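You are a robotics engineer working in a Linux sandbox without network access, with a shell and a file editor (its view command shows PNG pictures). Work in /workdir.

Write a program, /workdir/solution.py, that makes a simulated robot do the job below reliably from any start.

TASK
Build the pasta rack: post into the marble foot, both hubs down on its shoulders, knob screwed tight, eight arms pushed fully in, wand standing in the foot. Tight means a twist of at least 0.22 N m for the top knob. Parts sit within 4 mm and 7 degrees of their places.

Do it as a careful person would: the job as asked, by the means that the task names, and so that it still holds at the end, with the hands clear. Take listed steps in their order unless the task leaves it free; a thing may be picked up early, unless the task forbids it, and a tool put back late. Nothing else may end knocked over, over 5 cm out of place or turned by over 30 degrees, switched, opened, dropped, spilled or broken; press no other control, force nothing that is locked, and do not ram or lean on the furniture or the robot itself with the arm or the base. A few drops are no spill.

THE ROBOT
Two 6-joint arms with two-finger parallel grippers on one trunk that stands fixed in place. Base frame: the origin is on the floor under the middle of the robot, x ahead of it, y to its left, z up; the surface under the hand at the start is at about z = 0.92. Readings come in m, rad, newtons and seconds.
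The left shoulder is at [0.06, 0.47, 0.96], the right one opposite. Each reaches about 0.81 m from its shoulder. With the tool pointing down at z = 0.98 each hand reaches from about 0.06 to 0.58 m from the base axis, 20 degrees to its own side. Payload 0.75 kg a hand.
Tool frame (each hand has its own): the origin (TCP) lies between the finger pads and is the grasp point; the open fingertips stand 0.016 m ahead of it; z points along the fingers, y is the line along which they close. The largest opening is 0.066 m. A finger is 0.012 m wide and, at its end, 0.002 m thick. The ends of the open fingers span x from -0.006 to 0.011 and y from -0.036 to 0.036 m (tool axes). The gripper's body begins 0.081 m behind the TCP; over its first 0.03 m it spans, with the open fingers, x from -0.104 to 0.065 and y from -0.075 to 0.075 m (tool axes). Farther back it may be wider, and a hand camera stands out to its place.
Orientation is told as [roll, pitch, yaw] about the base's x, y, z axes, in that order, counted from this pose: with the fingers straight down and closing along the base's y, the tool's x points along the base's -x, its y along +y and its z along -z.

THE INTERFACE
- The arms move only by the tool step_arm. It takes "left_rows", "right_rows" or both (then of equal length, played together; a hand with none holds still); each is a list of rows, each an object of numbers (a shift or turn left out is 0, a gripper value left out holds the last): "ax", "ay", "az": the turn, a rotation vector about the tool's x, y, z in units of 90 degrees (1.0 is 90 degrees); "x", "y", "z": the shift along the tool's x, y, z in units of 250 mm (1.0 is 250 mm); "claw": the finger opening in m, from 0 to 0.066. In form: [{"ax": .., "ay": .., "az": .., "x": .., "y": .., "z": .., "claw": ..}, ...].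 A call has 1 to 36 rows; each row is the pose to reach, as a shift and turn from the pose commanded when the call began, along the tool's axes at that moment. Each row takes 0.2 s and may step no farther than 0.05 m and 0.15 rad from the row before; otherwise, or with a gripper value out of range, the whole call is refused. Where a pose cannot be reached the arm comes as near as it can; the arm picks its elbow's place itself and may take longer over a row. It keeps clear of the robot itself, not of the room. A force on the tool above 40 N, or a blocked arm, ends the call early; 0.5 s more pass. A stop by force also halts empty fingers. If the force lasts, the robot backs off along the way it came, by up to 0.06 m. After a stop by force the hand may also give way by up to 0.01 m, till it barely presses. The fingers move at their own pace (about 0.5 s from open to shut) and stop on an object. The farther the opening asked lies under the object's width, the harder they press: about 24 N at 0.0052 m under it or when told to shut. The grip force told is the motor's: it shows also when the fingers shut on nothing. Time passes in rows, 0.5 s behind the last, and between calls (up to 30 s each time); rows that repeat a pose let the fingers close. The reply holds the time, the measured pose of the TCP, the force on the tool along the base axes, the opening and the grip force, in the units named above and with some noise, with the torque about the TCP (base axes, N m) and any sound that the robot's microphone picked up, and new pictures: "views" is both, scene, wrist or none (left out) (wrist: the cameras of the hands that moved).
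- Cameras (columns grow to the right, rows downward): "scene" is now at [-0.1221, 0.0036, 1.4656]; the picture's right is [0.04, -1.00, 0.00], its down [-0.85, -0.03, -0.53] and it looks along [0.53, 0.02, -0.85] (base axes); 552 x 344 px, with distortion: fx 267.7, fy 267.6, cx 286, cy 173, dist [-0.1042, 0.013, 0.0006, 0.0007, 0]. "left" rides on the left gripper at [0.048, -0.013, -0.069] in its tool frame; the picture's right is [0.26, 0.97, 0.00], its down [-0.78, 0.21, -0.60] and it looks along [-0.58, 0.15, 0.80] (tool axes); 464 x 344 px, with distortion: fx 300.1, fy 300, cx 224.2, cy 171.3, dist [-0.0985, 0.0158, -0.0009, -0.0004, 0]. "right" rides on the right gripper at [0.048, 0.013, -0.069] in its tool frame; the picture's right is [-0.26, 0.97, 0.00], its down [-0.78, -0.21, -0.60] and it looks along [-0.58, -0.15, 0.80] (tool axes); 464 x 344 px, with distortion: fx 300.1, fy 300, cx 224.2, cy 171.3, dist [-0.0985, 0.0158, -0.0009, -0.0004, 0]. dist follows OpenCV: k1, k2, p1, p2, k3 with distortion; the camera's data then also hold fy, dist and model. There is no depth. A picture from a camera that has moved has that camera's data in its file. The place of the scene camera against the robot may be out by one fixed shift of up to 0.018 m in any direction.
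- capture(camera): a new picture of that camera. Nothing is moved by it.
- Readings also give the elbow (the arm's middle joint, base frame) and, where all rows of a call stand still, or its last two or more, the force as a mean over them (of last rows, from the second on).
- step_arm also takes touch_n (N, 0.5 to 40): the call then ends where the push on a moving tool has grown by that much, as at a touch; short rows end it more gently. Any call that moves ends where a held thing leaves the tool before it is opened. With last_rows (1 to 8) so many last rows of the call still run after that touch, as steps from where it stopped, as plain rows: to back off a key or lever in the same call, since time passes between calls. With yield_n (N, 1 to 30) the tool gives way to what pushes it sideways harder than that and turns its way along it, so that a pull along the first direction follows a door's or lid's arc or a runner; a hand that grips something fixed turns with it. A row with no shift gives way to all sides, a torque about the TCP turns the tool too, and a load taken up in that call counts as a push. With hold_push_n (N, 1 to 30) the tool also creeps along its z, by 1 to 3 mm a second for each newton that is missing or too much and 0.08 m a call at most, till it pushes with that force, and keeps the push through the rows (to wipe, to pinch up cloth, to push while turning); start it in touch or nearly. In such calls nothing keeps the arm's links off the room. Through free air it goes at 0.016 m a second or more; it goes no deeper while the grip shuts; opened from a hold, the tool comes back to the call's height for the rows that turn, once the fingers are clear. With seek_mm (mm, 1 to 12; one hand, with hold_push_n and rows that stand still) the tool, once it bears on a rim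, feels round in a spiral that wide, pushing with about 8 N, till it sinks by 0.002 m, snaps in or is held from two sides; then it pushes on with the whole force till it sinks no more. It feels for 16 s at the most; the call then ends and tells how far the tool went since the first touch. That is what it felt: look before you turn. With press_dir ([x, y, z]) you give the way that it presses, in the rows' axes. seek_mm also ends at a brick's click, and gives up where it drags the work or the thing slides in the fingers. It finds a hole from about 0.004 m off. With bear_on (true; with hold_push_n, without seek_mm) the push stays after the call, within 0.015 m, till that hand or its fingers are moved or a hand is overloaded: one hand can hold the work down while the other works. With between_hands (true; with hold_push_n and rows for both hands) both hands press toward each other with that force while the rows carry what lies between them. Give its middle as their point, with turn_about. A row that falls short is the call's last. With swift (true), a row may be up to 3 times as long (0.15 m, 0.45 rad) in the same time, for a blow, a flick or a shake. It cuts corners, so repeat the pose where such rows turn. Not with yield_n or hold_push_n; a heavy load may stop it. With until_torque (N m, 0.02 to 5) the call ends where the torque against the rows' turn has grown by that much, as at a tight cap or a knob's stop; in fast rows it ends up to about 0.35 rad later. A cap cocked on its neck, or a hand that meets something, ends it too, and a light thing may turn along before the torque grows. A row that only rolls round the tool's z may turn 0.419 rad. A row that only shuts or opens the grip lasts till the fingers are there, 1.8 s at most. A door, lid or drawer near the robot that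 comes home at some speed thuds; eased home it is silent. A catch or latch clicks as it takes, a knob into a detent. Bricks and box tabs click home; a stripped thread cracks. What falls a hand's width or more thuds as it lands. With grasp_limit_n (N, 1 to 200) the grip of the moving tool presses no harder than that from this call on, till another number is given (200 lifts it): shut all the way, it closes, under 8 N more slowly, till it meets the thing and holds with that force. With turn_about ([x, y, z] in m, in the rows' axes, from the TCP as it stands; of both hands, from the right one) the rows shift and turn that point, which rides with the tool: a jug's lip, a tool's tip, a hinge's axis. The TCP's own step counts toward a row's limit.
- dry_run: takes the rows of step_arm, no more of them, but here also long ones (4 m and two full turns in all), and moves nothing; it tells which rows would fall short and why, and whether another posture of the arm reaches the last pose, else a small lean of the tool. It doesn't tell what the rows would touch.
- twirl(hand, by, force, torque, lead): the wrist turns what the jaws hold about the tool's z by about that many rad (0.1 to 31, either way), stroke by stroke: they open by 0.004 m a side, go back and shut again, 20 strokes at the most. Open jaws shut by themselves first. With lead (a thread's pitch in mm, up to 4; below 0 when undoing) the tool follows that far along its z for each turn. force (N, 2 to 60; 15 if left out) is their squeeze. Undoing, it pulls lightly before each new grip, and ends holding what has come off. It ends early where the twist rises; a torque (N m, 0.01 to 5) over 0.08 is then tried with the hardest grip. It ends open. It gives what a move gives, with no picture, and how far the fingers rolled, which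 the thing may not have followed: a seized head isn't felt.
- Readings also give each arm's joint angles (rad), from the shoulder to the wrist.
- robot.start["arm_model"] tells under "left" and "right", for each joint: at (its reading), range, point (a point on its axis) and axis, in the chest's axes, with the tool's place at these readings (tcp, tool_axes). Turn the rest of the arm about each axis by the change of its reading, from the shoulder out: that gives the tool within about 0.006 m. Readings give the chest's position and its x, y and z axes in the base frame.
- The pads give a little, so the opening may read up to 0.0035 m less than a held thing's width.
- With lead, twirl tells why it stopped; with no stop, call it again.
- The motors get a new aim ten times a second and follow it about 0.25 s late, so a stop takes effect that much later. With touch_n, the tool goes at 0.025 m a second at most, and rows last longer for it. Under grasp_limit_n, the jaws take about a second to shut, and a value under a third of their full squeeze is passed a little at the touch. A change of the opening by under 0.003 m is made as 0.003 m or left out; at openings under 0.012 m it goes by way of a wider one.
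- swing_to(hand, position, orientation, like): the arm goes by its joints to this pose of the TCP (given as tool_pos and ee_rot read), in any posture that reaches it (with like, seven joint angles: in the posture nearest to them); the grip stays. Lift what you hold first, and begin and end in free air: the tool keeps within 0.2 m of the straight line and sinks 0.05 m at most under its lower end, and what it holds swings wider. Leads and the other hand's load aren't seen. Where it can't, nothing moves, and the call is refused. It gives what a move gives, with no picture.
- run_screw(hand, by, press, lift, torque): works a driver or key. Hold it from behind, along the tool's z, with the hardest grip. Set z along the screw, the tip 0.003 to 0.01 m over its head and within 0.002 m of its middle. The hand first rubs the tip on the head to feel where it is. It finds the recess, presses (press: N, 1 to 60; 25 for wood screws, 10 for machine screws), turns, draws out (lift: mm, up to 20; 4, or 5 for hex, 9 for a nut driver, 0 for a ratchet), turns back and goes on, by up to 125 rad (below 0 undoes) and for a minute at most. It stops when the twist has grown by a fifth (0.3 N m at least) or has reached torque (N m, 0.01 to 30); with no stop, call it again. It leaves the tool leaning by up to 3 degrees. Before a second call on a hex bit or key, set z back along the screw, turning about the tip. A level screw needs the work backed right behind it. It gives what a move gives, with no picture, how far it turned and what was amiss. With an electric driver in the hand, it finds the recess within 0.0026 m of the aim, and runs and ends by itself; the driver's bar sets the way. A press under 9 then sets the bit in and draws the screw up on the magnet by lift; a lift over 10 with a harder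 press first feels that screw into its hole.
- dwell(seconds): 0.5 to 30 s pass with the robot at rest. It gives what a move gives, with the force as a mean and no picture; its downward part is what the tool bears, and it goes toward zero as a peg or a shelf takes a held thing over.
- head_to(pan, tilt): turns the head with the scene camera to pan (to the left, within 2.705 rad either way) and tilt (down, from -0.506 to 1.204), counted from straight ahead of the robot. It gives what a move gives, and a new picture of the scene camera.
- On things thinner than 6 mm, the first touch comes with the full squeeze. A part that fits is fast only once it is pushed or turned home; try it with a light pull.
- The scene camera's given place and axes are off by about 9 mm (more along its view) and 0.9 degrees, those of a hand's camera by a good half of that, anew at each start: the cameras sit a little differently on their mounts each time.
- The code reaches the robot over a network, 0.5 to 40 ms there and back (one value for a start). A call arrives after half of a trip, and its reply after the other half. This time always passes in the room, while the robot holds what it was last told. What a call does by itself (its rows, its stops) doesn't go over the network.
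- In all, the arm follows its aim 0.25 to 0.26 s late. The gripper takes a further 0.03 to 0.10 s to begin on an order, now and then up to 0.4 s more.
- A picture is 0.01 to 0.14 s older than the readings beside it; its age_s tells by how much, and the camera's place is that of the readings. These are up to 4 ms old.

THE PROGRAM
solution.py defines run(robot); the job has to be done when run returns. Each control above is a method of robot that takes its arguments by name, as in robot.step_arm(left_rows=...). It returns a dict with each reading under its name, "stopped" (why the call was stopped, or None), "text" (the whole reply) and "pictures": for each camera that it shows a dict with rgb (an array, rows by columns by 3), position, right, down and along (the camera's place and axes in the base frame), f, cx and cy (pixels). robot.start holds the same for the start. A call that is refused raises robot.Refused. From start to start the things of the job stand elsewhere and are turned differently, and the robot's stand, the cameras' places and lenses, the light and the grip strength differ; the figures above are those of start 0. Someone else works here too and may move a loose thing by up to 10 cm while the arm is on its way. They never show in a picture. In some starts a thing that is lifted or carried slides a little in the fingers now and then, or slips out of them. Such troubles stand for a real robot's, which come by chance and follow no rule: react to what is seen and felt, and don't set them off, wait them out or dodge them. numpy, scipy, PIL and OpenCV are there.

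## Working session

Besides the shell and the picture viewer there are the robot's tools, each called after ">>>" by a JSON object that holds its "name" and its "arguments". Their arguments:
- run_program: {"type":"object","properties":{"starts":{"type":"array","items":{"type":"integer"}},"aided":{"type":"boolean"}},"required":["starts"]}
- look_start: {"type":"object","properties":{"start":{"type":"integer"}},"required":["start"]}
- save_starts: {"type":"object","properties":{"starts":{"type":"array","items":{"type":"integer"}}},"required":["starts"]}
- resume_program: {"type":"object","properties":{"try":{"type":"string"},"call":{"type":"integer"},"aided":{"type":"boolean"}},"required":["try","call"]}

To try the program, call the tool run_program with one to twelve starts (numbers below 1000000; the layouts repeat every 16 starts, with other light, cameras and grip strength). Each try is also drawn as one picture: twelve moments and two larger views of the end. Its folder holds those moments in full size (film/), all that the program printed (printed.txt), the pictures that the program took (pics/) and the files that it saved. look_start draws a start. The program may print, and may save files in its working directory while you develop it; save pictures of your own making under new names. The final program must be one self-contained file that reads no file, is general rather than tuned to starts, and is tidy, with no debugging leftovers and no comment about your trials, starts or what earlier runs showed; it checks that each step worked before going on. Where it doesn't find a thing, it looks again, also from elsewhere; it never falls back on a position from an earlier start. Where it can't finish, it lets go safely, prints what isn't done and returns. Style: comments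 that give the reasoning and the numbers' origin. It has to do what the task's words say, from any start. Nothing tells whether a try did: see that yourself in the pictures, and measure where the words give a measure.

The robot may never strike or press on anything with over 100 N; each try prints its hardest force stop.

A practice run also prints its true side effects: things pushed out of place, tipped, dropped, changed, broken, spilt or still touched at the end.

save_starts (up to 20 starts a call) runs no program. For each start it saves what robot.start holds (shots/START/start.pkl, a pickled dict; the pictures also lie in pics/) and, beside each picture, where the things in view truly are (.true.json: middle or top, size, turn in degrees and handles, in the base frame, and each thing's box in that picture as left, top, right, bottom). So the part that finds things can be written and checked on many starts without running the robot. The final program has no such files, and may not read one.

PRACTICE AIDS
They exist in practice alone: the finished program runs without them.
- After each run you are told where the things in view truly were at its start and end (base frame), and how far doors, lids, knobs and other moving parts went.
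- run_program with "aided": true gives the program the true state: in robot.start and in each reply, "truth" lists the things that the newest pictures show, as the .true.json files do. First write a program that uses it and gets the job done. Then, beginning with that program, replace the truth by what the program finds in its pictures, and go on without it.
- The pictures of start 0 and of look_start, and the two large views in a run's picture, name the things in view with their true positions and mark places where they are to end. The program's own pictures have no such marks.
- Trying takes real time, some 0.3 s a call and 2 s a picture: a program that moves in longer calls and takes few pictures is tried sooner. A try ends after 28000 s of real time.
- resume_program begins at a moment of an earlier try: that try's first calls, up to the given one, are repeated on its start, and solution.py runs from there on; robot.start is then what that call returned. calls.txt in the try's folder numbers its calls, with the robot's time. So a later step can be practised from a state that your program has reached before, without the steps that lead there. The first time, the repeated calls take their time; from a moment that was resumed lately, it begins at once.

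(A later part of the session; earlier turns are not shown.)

```bash
cd /workdir && cat src/a_math.py src/b_shapes.py
```

```text
from collections import Counter, namedtuple
from functools import lru_cache

import cv2
import numpy as np
from scipy.linalg import block_diag
from scipy.spatial.transform import Rotation

MM = 0.001
DEG = np.pi / 180
UP = np.array([0.0, 0.0, 1.0])
TABLE = 0.92


# ---------------------------------------------------------------------------------------------
# Poses: 4 x 4 matrices. A "twist" is [shift, rotation vector] in the pose's own axes.
# ---------------------------------------------------------------------------------------------

def turn(axis, angle):
    """The pose (or a stack of them) that is turned about the x, y or z axis."""
    angle = np.asarray(angle, float)
    i, j = {'x': (1, 2), 'y': (2, 0), 'z': (0, 1)}[axis]
    T = np.tile(np.eye(4), angle.shape + (1, 1))
    T[..., i, i] = T[..., j, j] = np.cos(angle)
    T[..., j, i] = np.sin(angle)
    T[..., i, j] = -T[..., j, i]
    return T


def spins(count):
    return turn('z', np.arange(count) * 2 * np.pi / count)


def pose(position=(0, 0, 0), rotation=None):
    position = np.asarray(position, float)
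    T = np.tile(np.eye(4), position.shape[:-1] + (1, 1))
    T[..., :3, 3] = position
    if rotation is not None:
        T[..., :3, :3] = rotation
    return T


def rot_exp(vector):
    return Rotation.from_rotvec(vector).as_matrix()


def rot_log(matrix):
    return Rotation.from_matrix(matrix).as_rotvec()


def inverse(T):
    back = np.swapaxes(T[..., :3, :3], -1, -2)
    return pose(-(back @ T[..., :3, 3:])[..., 0], back)


def carry(T, points):
    return np.asarray(points, float) @ T[:3, :3].T + T[:3, 3]


def shifted(T, shift):
    """T moved by a shift that is given in the outer frame."""
    return pose(T[..., :3, 3] + shift, T[..., :3, :3])


def twisted(T, twist):
    return T @ pose(twist[..., :3], rot_exp(twist[..., 3:]))


def twist_between(A, B):
    D = inverse(A) @ B
    return np.concatenate([D[..., :3, 3], rot_log(D[..., :3, :3])], -1)


def adjoint(T):
    """Takes a small twist in T's axes to the outer frame, told about that frame's origin."""
    R, A = T[:3, :3], np.zeros((6, 6))
    A[:3, :3] = A[3:, 3:] = R
    A[:3, 3:] = np.cross(T[:3, 3], R.T).T
    return A


def axes_along(z, x):
    """The rotation whose z axis is z and whose x axis comes nearest to x."""
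    z = unit(z)
    y = unit(np.cross(z, x))
    return np.stack([np.cross(y, z), y, np.broadcast_to(z, y.shape)], -1)


def spread(shift, angle):
    """Six standard deviations of a twist, from mm and degrees."""
    return np.r_[np.broadcast_to(shift, 3) * MM, np.broadcast_to(angle, 3) * DEG]


def norm(v):
    return np.linalg.norm(v, axis=-1)


def unit(v):
    v = np.asarray(v, float)
    return v / np.maximum(norm(v), 1e-12)[..., None]


def wrap(angle, period=2 * np.pi):
    return (angle + period / 2) % period - period / 2


def heading(v):
    return np.arctan2(v[..., 1], v[..., 0])
# ---------------------------------------------------------------------------------------------
# Shapes. All sizes are in mm here and were measured in close pictures of the parts.
# ---------------------------------------------------------------------------------------------

class Shape:
    """Edges for the cameras to look for, and boxes for what it hides or may bump into."""

    def __init__(self, girth=1000):
        self.girth = girth * MM          # its smallest width, by which a camera tells its distance
        self.points, self.tangents = np.zeros((0, 3)), np.zeros((0, 3))
        self.boxes, self.halves, self.rounds = np.zeros((0, 4, 4)), np.zeros((0, 3)), np.zeros(0, bool)
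        self.profile = self.sides = None

    def edge(self, points, tangents):
        self.points = np.vstack([self.points, points * MM])
        self.tangents = np.vstack([self.tangents, np.broadcast_to(unit(tangents), points.shape)])

    def line(self, a, b, count):
        a, b = np.array(a, float), np.array(b, float)
        self.edge(a + (0.05 + 0.9 * (np.arange(count)[:, None] + 0.5) / count) * (b - a), b - a)

    def square(self, width, z, count, yaw=0.0):
        corners = carry(turn('z', yaw), [(x * width / 2, y * width / 2, z) for x, y in CORNERS])
        for i in range(4):
            self.line(corners[i - 1], corners[i], count)

    def ring(self, T, radius, count):
        around = turn('z', np.arange(count) * 2 * np.pi / count)
        self.edge(carry(T, radius * around[:, :3, 0]), around[:, :3, 1] @ T[:3, :3].T)

    def box(self, low, high, yaw=0.0, round_=False):
        low, high = np.array(low) * MM, np.array(high) * MM
        self.boxes = np.concatenate([self.boxes, [turn('z', yaw) @ pose((low + high) / 2)]])
        self.halves, self.rounds = np.vstack([self.halves, (high - low) / 2]), np.r_[self.rounds, round_]
        return self

    def drum(self, radius, z0, z1):
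        return self.box((-radius, -radius, z0), (radius, radius, z1), round_=True)

    def block(self, width, z0, z1, across, along, rims, yaw=0.0):
        for z in rims:
            self.square(width, z, across, yaw)
        for x, y in CORNERS:
            ends = [(x * width / 2, y * width / 2, z) for z in (z0, z1)]
            self.line(*carry(turn('z', yaw), ends), along)
        self.box((-width / 2, -width / 2, z0), (width / 2, width / 2, z1), yaw)

    def lathe(self, profile, spacing, around):
        """A turned shape from (radius, z) corners, of which only the outline is looked for."""
        self.profile, sides = np.array(profile) * MM, []
        for (r0, z0), (r1, z1) in zip(profile, profile[1:]):
            count = int((z1 - z0) / spacing + 0.4)
            for t in (np.arange(count) + 0.5) / max(count, 1):
                sides.append(((r0 + t * (r1 - r0)) * MM, (z0 + t * (z1 - z0)) * MM, (r1 - r0) / (z1 - z0)))
        self.sides = np.array(sides)
        for radius, z in profile:
            self.ring(pose(z * UP), radius, around)
        return self

    def corners(self, T):
        """Sixteen points round each of its boxes and drums, at the pose T."""
        square = np.repeat(CORNERS, 2, 0)
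        rims = np.where(self.rounds[:, None, None], spins(8)[:, :2, 0], square)
        points = np.concatenate([np.insert(rims, 2, z, -1) for z in (-1, 1)], 1) * self.halves[:, None]
        boxes = T @ self.boxes
        return points @ np.swapaxes(boxes[:, :3, :3], 1, 2) + boxes[:, None, :3, 3]

    def outline(self, eye):
        """Points on the edges and their directions, for an eye at this place."""
        if self.profile is None:
            return self.points, self.tangents
        points, tangents = [self.points], [self.tangents]
        r, z, slope = self.sides.T
        graze = (r + slope * (eye[2] - z)) / max(norm(eye[:2]), 1e-6)
        for way in (1, -1):
            a = heading(eye) + way * np.arccos(np.clip(graze, -1, 1))
            points.append(np.c_[r * np.cos(a), r * np.sin(a), z][abs(graze) < 0.97])
            tangents.append(unit(np.c_[slope * np.cos(a), slope * np.sin(a), np.ones_like(a)])[abs(graze) < 0.97])
        points, tangents = np.vstack(points), np.vstack(tangents)
        # A point is on the outline if the line of sight through it misses the body.
        along = self.profile[:, 0].max() * np.sinh(np.linspace(-3, 3, 25)) / 4
        sight = points[:, None] + along[:, None] * unit(points - eye)[:, None]
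        radii, heights = self.profile.T
        depth = np.minimum(np.interp(sight[..., 2], heights, radii) - norm(sight[..., :2]),
                           np.minimum(sight[..., 2] - heights[0], heights[-1] - sight[..., 2]))
        keep = depth.max(1) < 0.1 * MM
        return points[keep], tangents[keep]


CORNERS = ((1, 1), (-1, 1), (-1, -1), (1, -1))
FOOT_TOP, TENON, SHOULDERS, POST_TOP, STUD_TIP = 35, 28, (220, 285), 314, 328
WAND_HOLE = (52, -52)
HUB, HUB_TOP, ROD, WAND, KNOB_TOP = 64, 30, 140, 165, 38
THREAD = 6      # the knob slides down the stud till it is this far over the hub; then the thread begins


def foot_shape():
    shape = Shape(150)
    shape.block(150, 0, FOOT_TOP, 14, 3, (0, FOOT_TOP))
    shape.square(19, FOOT_TOP, 4)
    shape.ring(pose(WAND_HOLE + (FOOT_TOP,)), 5.4, 10)
    return shape


def post_shape():
    """From the tenon's end up. The last square step is turned by 45 degrees."""
    shape = Shape(26)
    shape.block(17.7, 0, TENON, 3, 4, (0,))
    shape.block(26, TENON, SHOULDERS[0], 3, 16, (TENON, SHOULDERS[0]))
    shape.block(19.6, *SHOULDERS, 3, 8, SHOULDERS[1:])
    shape.block(12.8, SHOULDERS[1], POST_TOP, 2, 4, (POST_TOP,), 45 * DEG)
    return shape.drum(3, POST_TOP, STUD_TIP)


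def hub_shape(hole):
    """About its middle, for it is the same either way up."""
    shape = Shape(45)
    shape.block(HUB, -HUB_TOP / 2, HUB_TOP / 2, 8, 4, (-HUB_TOP / 2, HUB_TOP / 2))
    for way in (1, -1):
        shape.square(hole, way * HUB_TOP / 2, 4)
    for k in range(4):
        shape.ring(turn('z', k * np.pi / 2) @ pose((HUB / 2, 0, 0)) @ turn('y', np.pi / 2), 5.7, 10)
    return shape


def rod_shape():
    shape = Shape(11).drum(5.5, -ROD / 2, ROD / 2)
    return shape.lathe([(4.05, -ROD / 2), (5.5, 2 - ROD / 2), (5.5, ROD / 2 - 2), (4.05, ROD / 2)], 9, 12)


def wand_shape():
    """About its middle, the head at +z."""
    shape = Shape(10).drum(5, -WAND / 2, 55).drum(7, 55, WAND / 2)
    return shape.lathe([(3.3, -WAND / 2), (5.05, -80.5), (5.05, 52.3), (7.1, 56.8), (7.1, 78.6), (4.4, WAND / 2)], 9, 12)


def knob_shape():
    shape = Shape(30).drum(12, 0, 6).drum(9, 6, 18).drum(17, 18, KNOB_TOP)
    return shape.lathe([(11.9, 0), (11.9, 2.7), (9, 8.3), (9.1, 15), (15.8, 21.1), (17, 31.9), (12, 38.4)], 3, 24)


def rest_shape():
    """The rods lie along its x axis, across two rails."""
    shape = Shape().box((-50, -155, 0), (50, 155, 4))
    for way in (1, -1):
        shape.box((way * 35 - 4, -155, 4), (way * 35 + 4, 155, 21))
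    return shape


@lru_cache(64)
def fingers_shape(width):
    """Both fingers at this opening (m), in tool axes. The lines are their outlines in their own
    camera, and the hulls what they cover there."""
    shape = Shape()
    shape.hulls = []
    for way in (1, -1):
        def place(*points):
            return (np.array(points) + (0, width / MM / 2, 0)) * (1, way, 1)
        shape.line(*place((8.74, 2.10, 15), (15.91, 17.03, -20)), 14)
        shape.line(*place((9, -0.09, 15.34), (0.5, -0.09, 15.34)), 5)
        shape.line(*place((-1.09, -0.18, 15), (-19.11, 4.85, -35)), 14)
        for x0, x1, thick, z0, z1 in ((-6, 11, 5, 8, 16), (-8, 13, 10, -4, 8), (-14, 17, 17, -20, -4),
                                      (-21, 25, 28, -45, -20), (-21, 32, 36, -81, -45)):
            shape.box(*np.sort(place((x0, 0, z0), (x1, thick, z1)), 0))
        shape.hulls += [MM * place((10.5, -1, 16), (10.5, 2, 16), (-1, -1, 16), (-1, 2, 16),
                                   (25, -1, -45), (25, 21, -45), (-21, -1, -55), (-10, 21, -55)),
                        MM * place(*[(x, y, z) for x, z in ((25, -43), (32, -52), (25, -70), (0, -70)) for y in (-1, 34)])]
    return shape


# The arm's links, each in its own frame. The gripper's body is as the task tells it.
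UPPER_ARM = Shape().box((-40, -50, 0), (75, 50, 345))
FOREARM = Shape().box((-40, -50, -35), (40, 50, 325))
GRIPPER = Shape().box((-40, -75, -115), (40, 75, -81)).box((-104, -35, -140), (0, 35, -81))
GRIPPER.box((0, -35, -125), (65, 35, -69)).box((-45, -50, -225), (45, 50, -115))
```

```bash
cd /workdir && cat src/c_belief.py src/d_space.py src/e_motion.py
```

```text
# ---------------------------------------------------------------------------------------------
# What the robot believes. The arms are several degrees off their readings, so their errors, the
# cameras' mounts and the places of all parts are estimated together, in one Kalman filter.
# ---------------------------------------------------------------------------------------------

class Belief:
    def __init__(self):
        self.mean, self.cov = np.zeros(0), np.zeros((0, 0))

    def enrol(self, sigmas):
        slot = slice(len(self.mean), len(self.mean) + len(sigmas))
        self.mean = np.pad(self.mean, (0, len(sigmas)))
        self.cov = np.pad(self.cov, (0, len(sigmas)))
        self.fade(slot, 0.0, np.diag(np.square(sigmas)))
        return slot

    def fade(self, slot, keep, doubt):
        """Keep this share of what is known of a slot, and add new doubt."""
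        self.mean[slot] *= keep
        self.cov[slot] *= keep
        self.cov[:, slot] *= keep
        self.cov[slot, slot] += doubt


class Thing:
    """A part. Its pose is held in its parent's frame: a hand, another part or (None) the room."""

    def __init__(self, belief, name, shape):
        self.belief, self.name, self.shape = belief, name, shape
        self.slot = belief.enrol(np.zeros(6))
        self.parent = self.anchor = self.play = None

    @property
    def known(self):
        return self.anchor is not None and getattr(self.parent, 'known', True)

    def put(self, parent, local, doubt, play=np.zeros(6), frame=np.eye(4)):
        """Doubt: how well this pose is known. Play: how a small knock moves it. Both are standard
        deviations in a frame that is given in the thing's own."""
        self.parent, self.anchor = parent, local
        doubt, self.play = (adjoint(frame) @ np.diag(s ** 2) @ adjoint(frame).T for s in (doubt, play))
        self.belief.fade(self.slot, 0.0, doubt)

    def loosen(self, knocks):
        self.belief.fade(self.slot, 1.0, knocks ** 2 * self.play)

    def local(self):
        return twisted(self.anchor, self.belief.mean[self.slot])

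    def pose(self):
        return self.parent.pose() @ self.local() if self.parent else self.local()

    def jacobian(self):
        """How its pose follows the belief, as twists in the base frame."""
        J = self.parent.jacobian() if self.parent else np.zeros((6, len(self.belief.mean)))
        J[:, self.slot] += adjoint(self.pose())
        return J


# The chain of either arm, from robot.start["arm_model"]; the right is the left's mirror image.
# The readings have a seventh joint, the third, that never moves.
SIDES = {'left': -1, 'right': 1}
MOVING = [0, 1, 3, 4, 5, 6]
ELBOW, FORE, HAND = np.array([0.059549, 0, 0.3]), 0.3, 0.1997
ELBOW_KINK = np.arctan2(ELBOW[0], ELBOW[2])
# The joints' ranges less 0.05 rad for their lag; the elbow also stays 0.13 rad short of straight.
LOWEST = np.array([-3.0, -1.76, ELBOW_KINK + 0.13, -3.0, -1.78, -3.0])
HIGHEST = np.array([3.0, 1.17, 3.05, 3.0, 2.15, 3.0])
FINGERS_DOWN = np.diag([-1.0, 1.0, -1.0])
WIDE_OPEN = 0.066


def links(side, q):
    """The frames behind each of the six joints, from the shoulder; the last is the tool's."""
    q = np.moveaxis(np.asarray(q, float), -1, 0)
    waist = turn('z', side * q[0])
    upper = waist @ turn('y', q[1])
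    fore = upper @ pose(ELBOW) @ turn('y', q[2])
    rolled = fore @ pose(FORE * UP) @ turn('z', side * q[3])
    bent = rolled @ turn('y', q[4])
    return waist, upper, fore, rolled, bent, bent @ turn('z', side * q[5]) @ pose(HAND * UP)


def postures(side, T):
    """The two sets of joint angles (elbow up, wrist either way) for a tool pose, or NaN."""
    wrist = T[..., :3, 3] - HAND * T[..., :3, 2]
    out, upper = norm(wrist[..., :2]), norm(ELBOW)
    fold = ((wrist ** 2).sum(-1) - upper ** 2 - FORE ** 2) / (2 * upper * FORE)
    fold = np.arccos(np.where(abs(fold) < 1, fold, np.nan))
    lean = np.arctan2(out, wrist[..., 2]) - np.arctan2(FORE * np.sin(fold), upper + FORE * np.cos(fold))
    M = inverse(turn('z', heading(wrist)) @ turn('y', lean + fold)) @ T
    return np.stack([np.stack([
        side * heading(wrist), lean - ELBOW_KINK, fold + ELBOW_KINK,
        side * np.arctan2(way * M[..., 1, 2], way * M[..., 0, 2]),
        way * np.arccos(np.clip(M[..., 2, 2], -1, 1)),
        side * np.arctan2(way * M[..., 2, 1], -way * M[..., 2, 0])], -1) for way in (1, -1)], -2)


def joint_twists(side, frames):
    """What a turn of each joint does, as twists in the frames' outer frame."""
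    axes = np.array([f[:3, k] * (side if k == 2 else 1) for f, k in zip(frames, (2, 1, 1, 2, 1, 2))])
    return np.c_[np.cross([f[:3, 3] for f in frames], axes), axes].T


class Arm:
    # What is left over after joint offsets and the shoulder's place: it changes with the posture.
    SLOP = spread(0.45, 0.1)
    # The cameras' nominal places on the grippers, as the readings give them.
    MOUNTS = {'left': pose((0.04813, -0.01279, -0.06997), rot_exp([-0.54348, -0.41855, 1.26322])),
              'right': pose((0.04801, 0.01254, -0.06979), rot_exp([-0.44817, -0.58284, 1.75862]))}

    def __init__(self, belief, name):
        self.belief, self.name, self.side = belief, name, SIDES[name]
        self.shoulder = pose((0.06, -0.47 * self.side, 0.96))
        self.offsets = belief.enrol(np.array([1.2, 1.0, 1.2, 3.0, 3.0, 3.5]) * DEG)
        self.base = belief.enrol(spread(5, (0.45, 0.45, 0)))
        self.slop = belief.enrol(self.SLOP)
        self.mount = belief.enrol(spread((3.5, 4, 7), 0.45))
        self.fingers = Thing(belief, 'fingers', None)
        self.fingers.put(self, np.eye(4), spread(0.05, 0.02))
        self.q = self.aim = self.width = self.grip = self.force = self.moment = None
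        self.claw = self.opening = self.held_width = WIDE_OPEN

    def read(self, reply):
        """Take up new readings. The told TCP is finer than the told joints, so it refines them."""
        told = {key[len(self.name) + 1:]: value for key, value in reply.items() if key.startswith(self.name + '_')}
        q = np.array(told['joint angles'])[MOVING]
        frames = [self.shoulder @ f for f in links(self.side, q)]
        tool = pose(told['tool_pos'], Rotation.from_euler('xyz', told['ee_rot']).as_matrix() @ FINGERS_DOWN)
        weight = 1 / spread(0.08, 0.04)
        J = adjoint(inverse(frames[-1])) @ joint_twists(self.side, frames) * weight[:, None]
        q += np.linalg.solve(J.T @ J + np.eye(6) / 0.0006 ** 2, J.T @ (weight * twist_between(frames[-1], tool)))
        if self.q is not None:
            keep = np.exp(-norm(q - self.q) / 1.5)
            self.belief.fade(self.slop, keep, np.diag(self.SLOP ** 2) * (1 - keep ** 2))
        self.q, self.width, self.grip = q, told['gripper_width'], told['finger_force']
        self.force, self.moment = np.array(told.get('mean force', told['wrist_force'])), np.array(told['moment'])
        self.fingers.shape = fingers_shape(self.width)

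    def true_base(self):
        return twisted(self.shoulder, self.belief.mean[self.base])

    def frames(self, q):
        base = self.true_base()
        return [base @ f for f in links(self.side, q + self.belief.mean[self.offsets])]

    def pose(self, q=None):
        """Where the tool truly is at these readings."""
        return twisted(self.frames(self.q if q is None else q)[-1], self.belief.mean[self.slop])

    def jacobian(self, q=None):
        frames = self.frames(self.q if q is None else q)
        J = np.zeros((6, len(self.belief.mean)))
        J[:, self.offsets] = joint_twists(self.side, frames)
        J[:, self.base] = adjoint(self.shoulder)
        J[:, self.slop] = adjoint(frames[-1])
        return J

    def lens(self):
        return twisted(self.MOUNTS[self.name], self.belief.mean[self.mount])

    def solve(self, T):
        """The two readings at which the tool truly is at T; NaN for one that is out of range."""
        slop = twisted(np.eye(4), self.belief.mean[self.slop])
        q = wrap(postures(self.side, inverse(self.true_base()) @ T @ inverse(slop)) - self.belief.mean[self.offsets])
        return np.where(((q > LOWEST) & (q < HIGHEST)).all(-1, keepdims=True), q, np.nan)

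    def solve_near(self, T, q):
        """The reading for T in the posture of q, or NaN."""
        both = self.solve(T)
        gaps = np.nan_to_num(abs(both - q[..., None, :]).max(-1), nan=9.0)
        best = np.take_along_axis(both, gaps.argmin(-1)[..., None, None], -2)[..., 0, :]
        return np.where(gaps.min(-1)[..., None] < 1.4, best, np.nan)

    def ease(self, q):
        """How far (rad) a posture is from joint stops and from a straight wrist or elbow."""
        true = q + self.belief.mean[self.offsets]
        return np.nan_to_num(np.min([(q - LOWEST).min(-1), (HIGHEST - q).min(-1), true[..., 2] - LOWEST[2],
                                     abs(true[..., 4]) - 0.15, abs(q[..., 4]) - 0.15], 0), nan=-1.0)
# ---------------------------------------------------------------------------------------------
# Free space. Everything is a set of boxes, and ways are planned in joint space.
# ---------------------------------------------------------------------------------------------

class Stuck(Exception):
    """A step didn't work; the caller may look again and try anew."""


FAR = 0.04      # gaps are only worked out up to this
# Besides the worktop and the robot's own stand: the kitchen's things stand behind the parts, a
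# row of low ones first, then jugs and machines. Their zones are kept free as a whole.
WORKTOP = Shape().box((200, -1200, 0), (1500, 1200, 920))
ROOM = Shape().box((-400, -700, 0), (200, 700, 890)).box((-400, -130, 0), (0, 130, 1700))
ROOM.box((690, -900, 0), (1500, 900, 1400)).box((540, -900, 0), (700, -230, 1090))
BACK_ROW = Shape().box((550, -230, 0), (700, 900, 990))
PLINTH = Shape().box((-170, -90, -80), (90, 90, 45))


def boxes_of(shape, T):
    return T[..., None, :, :] @ shape.boxes, shape.halves


def joined(sets):
    return np.concatenate([s[0] for s in sets], -3), np.concatenate([s[1] for s in sets])


def gaps_between(moving, others):
    """For each of n placings of a set of boxes, its least gap to the other boxes.

    The gap is the widest separation along the 15 axes that can part two boxes."""
    (A, half_a), (B, half_b) = moving, others
    B = np.broadcast_to(B, (len(A),) + B.shape[-3:])
    reach_a, reach_b = (np.einsum('nkij,kj->nki', abs(T[..., :3, :3]), h) for T, h in ((A, half_a), (B, half_b)))
    apart = abs(A[:, :, None, :3, 3] - B[:, None, :, :3, 3]) - reach_a[:, :, None] - reach_b[:, None]
    n, i, j = np.nonzero((apart < FAR).all(-1))
    D = inverse(A[n, i]) @ B[n, j]
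    own, their = np.broadcast_to(np.eye(3), (len(n), 3, 3)), np.swapaxes(D[:, :3, :3], 1, 2)
    axes = unit(np.concatenate([own, their, np.cross(own[:, :, None], their[:, None]).reshape(-1, 9, 3)], 1))
    gap = (abs(axes @ D[:, :3, 3:]) - abs(axes) @ half_a[i, :, None]
           - abs(axes @ D[:, :3, :3]) @ half_b[j, :, None])[..., 0]
    least = np.full(len(A), FAR)
    np.minimum.at(least, n, np.where(norm(axes) > 0.5, gap, -1.0).max(1))
    return least


def hand_boxes(tool, width):
    """The gripper's body and its fingers, as two sets."""
    return boxes_of(GRIPPER, tool), boxes_of(fingers_shape(width), tool)


def arm_boxes(arm, q, width):
    frames = arm.frames(q)
    return joined([boxes_of(UPPER_ARM, frames[1]), boxes_of(FOREARM, frames[2]), *hand_boxes(frames[-1], width)])


class Space:
    """What one arm may bump into, with the fingers this wide and these (shape, pose) loads."""

    def __init__(self, arm, obstacles, width, loads=(), touched=()):
        self.arm, self.width, self.loads = arm, width, loads
        self.obstacles = joined(obstacles)
        self.touched = joined(touched) if touched else None     # these only fingers and load may touch
        self.plinth = boxes_of(PLINTH, arm.shoulder)

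    def gaps(self, q, fine=1):
        """The least gap at each posture; that of fingers and load counts fine times."""
        frames = self.arm.frames(np.atleast_2d(q))
        body, fingers = hand_boxes(frames[-1], self.width)
        upper, fore = boxes_of(UPPER_ARM, frames[1]), boxes_of(FOREARM, frames[2])
        loads = [boxes_of(shape, frames[-1] @ T) for shape, T in self.loads]
        hand = joined([body, fingers] + loads)
        gaps = [gaps_between(joined([upper, fore, body]), self.obstacles),
                gaps_between(joined([fingers] + loads), self.obstacles) * fine,
                gaps_between(hand, self.plinth), gaps_between(hand, upper)]
        if loads:
            gaps.append(gaps_between(joined(loads), fore))
        if self.touched:
            gaps.append(gaps_between(joined([upper, fore, body]), self.touched))
        return np.min(gaps, 0)

    def route(self, start, goal, margin, random):
        """Joint angles to go by, from start to goal (RRT-connect, then shortcuts), or None."""
        ends = np.array([start, goal])
        at_ends = np.minimum(self.gaps(ends) - 1.5 * MM, margin)

        def free(a, b):
            q = np.linspace(a, b, int(abs(b - a) @ SWEEP / 0.012) + 2)
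            # Near its ends a way may be as tight as they are.
            from_ends = abs(q[:, None] - ends) @ SWEEP
            needed = np.minimum(margin, (at_ends + 0.1 * np.maximum(from_ends - 0.03, 0)).min(1))
            return all((self.gaps(q[part]) >= needed[part]).all()
                       for part in (slice(2, None, 5), np.arange(len(q)) % 5 != 2) if len(q[part]))

        if free(start, goal):
            return [start, goal]
        trees = [([start], [None]), ([goal], [None])]
        for attempt in range(900):
            (nodes, parents), (others, _) = trees[attempt % 2], trees[1 - attempt % 2]
            wish = np.clip(start + random.random() * (goal - start) + random.normal(size=6) * ROAM, LOWEST, HIGHEST)
            near = int((abs(nodes - wish) @ SWEEP).argmin())
            new = nodes[near] + (wish - nodes[near]) * min(1, random.uniform(0.05, 0.4) / (abs(wish - nodes[near]) @ SWEEP))
            if not free(nodes[near], new):
                continue
            nodes.append(new)
            parents.append(near)
            meet = int((abs(others - new) @ SWEEP).argmin())
            if free(new, others[meet]):
                way = []
                for (nodes, parents), k in zip(trees, (len(nodes) - 1, meet)[::1 - 2 * (attempt % 2)]):
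                    way.reverse()
                    while k is not None:
                        way.append(nodes[k])
                        k = parents[k]
                return self.shortened(way, free)
        return None

    @staticmethod
    def shortened(way, free):
        short, k = [way[0]], 0
        while k < len(way) - 1:
            k = next(j for j in range(len(way) - 1, k, -1) if j == k + 1 or free(way[k], way[j]))
            short.append(way[k])
        for _ in range(3):
            for k in range(1, len(short) - 1):
                nearer = short[k] + 0.35 * ((short[k - 1] + short[k + 1]) / 2 - short[k])
                if free(short[k - 1], nearer) and free(nearer, short[k + 1]):
                    short[k] = nearer
        return short


SWEEP = np.array([0.6, 0.6, 0.45, 0.2, 0.22, 0.12])     # m that the hand sweeps per rad of each joint
ROAM = np.array([0.4, 0.5, 0.5, 0.8, 0.8, 0.8])
# ---------------------------------------------------------------------------------------------
# Moving. A joint stands still while its aim moves within a band of friction, and trails the aim
# by that band's edge. So every aim is set ahead by the edge, and the edges are learnt as it goes.
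# ---------------------------------------------------------------------------------------------

class Motion:
    BAND = np.array([0.002, 0.013, 0.007, 0.002, 0.004, 0.002])     # half its width, in rad
    STILL = 0.00015 / SWEEP

    def __init__(self, robot, arms):
        self.robot, self.arms = robot, arms
        self.reply = None
        self.edges = {arm: np.zeros((2, 6)) for arm in arms}        # learnt, going up and down
        self.ways = {arm: np.zeros(6) for arm in arms}
        self.take(robot.start)

    def take(self, reply):
        self.reply = reply
        for arm in self.arms:
            arm.read(reply)

    def lag(self, arm, q, ways):
        """Reading minus aim for joints that have last moved these ways (1, -1 or 0: not known)."""
        _, _, fore, rolled, _, tool = links(arm.side, q)
        out = [float(f[:3, 3] @ turn('z', arm.side * q[0])[:3, 0]) for f in (fore, rolled, tool)]
        sag = np.array([0, 0.02 * out[0] + 0.02 * out[1] + 0.012 * out[2], 0.0065, 0, 0, 0])
        up, down = self.edges[arm]
        return sag - ways * self.BAND + (up + down) / 2 + ways * (up - down) / 2

    def told_pose(self, arm, q):
        return arm.shoulder @ links(arm.side, q)[-1]

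    def sync(self, arm):
        """Make the aim known again: swing_to is the one call that takes it outright."""
        aim = np.clip(arm.q - self.lag(arm, arm.q, np.zeros(6)), LOWEST, HIGHEST)
        T = self.told_pose(arm, aim)
        angles = Rotation.from_matrix(T[:3, :3] @ FINGERS_DOWN).as_euler('xyz')
        try:
            self.take(self.robot.swing_to(hand=arm.name, position=T[:3, 3].tolist(), orientation=angles.tolist(),
                                          like=np.insert(aim, 2, 0.0).tolist()))
        except self.robot.Refused:
            aim = arm.q.copy()      # which is where a stop leaves it
        arm.aim, self.ways[arm] = aim, np.zeros(6)

    def play(self, arm, aims, **options):
        """Send joint aims as rows, split to stay under 0.05 m and 0.15 rad a row and 36 a call."""
        rows = [arm.aim]
        for aim in aims:
            step = twist_between(self.told_pose(arm, rows[-1]), self.told_pose(arm, aim))
            count = int(max(norm(step[:3]) / 0.04, norm(step[3:]) / 0.125, abs(aim - rows[-1]).max() / 0.16)) + 1
            rows += list(np.linspace(rows[-1], aim, count + 1)[1:])
        views = options.pop('views', 'none')
        for first in range(1, len(rows), 36):
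            batch = np.array(rows[first:first + 36])
            steps = twist_between(self.told_pose(arm, arm.aim), self.told_pose(arm, batch))
            steps /= [0.25] * 3 + [np.pi / 2] * 3
            sent = [dict(zip(('x', 'y', 'z', 'ax', 'ay', 'az'), step.tolist()), claw=arm.claw) for step in steps]
            self.take(self.robot.step_arm(**{arm.name + '_rows': sent}, **options,
                                          views=views if first + 36 >= len(rows) else 'none'))
            arm.aim = batch[-1]
            short = any(key.startswith(arm.name + ' hand') for key in self.reply)
            if self.reply['stopped'] or short or abs(arm.q - arm.aim).max() > 0.3:
                arm.aim, self.ways[arm] = None, np.zeros(6)
                raise Stuck(f'the {arm.name} arm was stopped: {self.reply["stopped"] or "out of reach"}')

    def follow(self, arm, path, hold=0, learn=0.6, **options):
        """Lead the joints through these readings, one row each, then hold still for some rows."""
        if arm.aim is None:
            self.sync(arm)
        at, aim, ways, aims = arm.q, arm.aim, self.ways[arm], []
        for q in path:
            moves = abs(q - at) > self.STILL
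            ways = np.where(moves, np.sign(q - at), ways)
            aim, at = np.where(moves, q - self.lag(arm, q, ways), aim), np.where(moves, q, at)
            aims.append(aim)
        moved, travel = at != arm.q, norm(at - arm.q)
        self.play(arm, aims + [aim] * hold, **options)
        self.ways[arm] = ways
        surprise = np.where(moved, arm.q - aim - self.lag(arm, arm.q, ways), 0) * learn
        # After a long way the sag has changed, which moves both edges; else only the one in use.
        shared = min(travel / 0.5, 0.7)
        self.edges[arm] += surprise * np.array([np.where(ways > 0, 1, shared), np.where(ways < 0, 1, shared)])
        self.edges[arm] = np.clip(self.edges[arm], -0.025, 0.025)

    def travel(self, arm, way, **options):
        """Go along a planned way, with a halt at each corner so that it isn't cut."""
        path = []
        for a, b in zip(way, way[1:]):
            tools = self.told_pose(arm, np.linspace(a, b, 9))
            steps = twist_between(tools[:-1], tools[1:])
            count = int(8 * max(norm(steps[:, :3]).max() / 0.036, norm(steps[:, 3:]).max() / 0.115)) + 2
            path += [a + (b - a) * t for t in np.r_[0.3, 1:count, count - 0.3, count, count] / count]
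        self.follow(arm, path, **options)

    def line(self, arm, goal, step):
        """Readings along the straight way to a true pose, in steps (m) of at most this length."""
        start = arm.pose()
        whole = twist_between(start, goal)
        count = int(max(norm(whole[:3]), 0.2 * norm(whole[3:])) / step) + 1
        path = [arm.q]
        for T in twisted(start, np.arange(1, count + 1)[:, None] / count * whole):
            path.append(arm.solve_near(T, path[-1]))
        if np.isnan(path).any():
            raise Stuck(f'the {arm.name} arm cannot go straight to its goal')
        return path[1:]

    def glide(self, arm, goal, step=0.012, **options):
        self.follow(arm, self.line(arm, goal, step), **options)

    def miss(self, arm, goal, point=(0, 0, 0)):
        """How far a point that rides with the tool is from its goal; 1 degree counts as 1.5 mm."""
        tool = arm.pose()
        return max(norm(carry(tool, point) - carry(goal, point)), norm(twist_between(tool, goal)[3:]) * 1.5 * MM / DEG)

    def settle(self, arm, goal, within=0.4 * MM, point=(0, 0, 0), tries=5):
        for _ in range(tries):
            if self.miss(arm, goal, point) < within:
                break
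            self.glide(arm, goal, hold=1)

    def fingers(self, arm, width, rows=3, **options):
        if arm.aim is None:
            self.sync(arm)
        arm.claw = float(np.clip(width, 0, WIDE_OPEN))
        self.play(arm, [arm.aim] * rows, **options)
```

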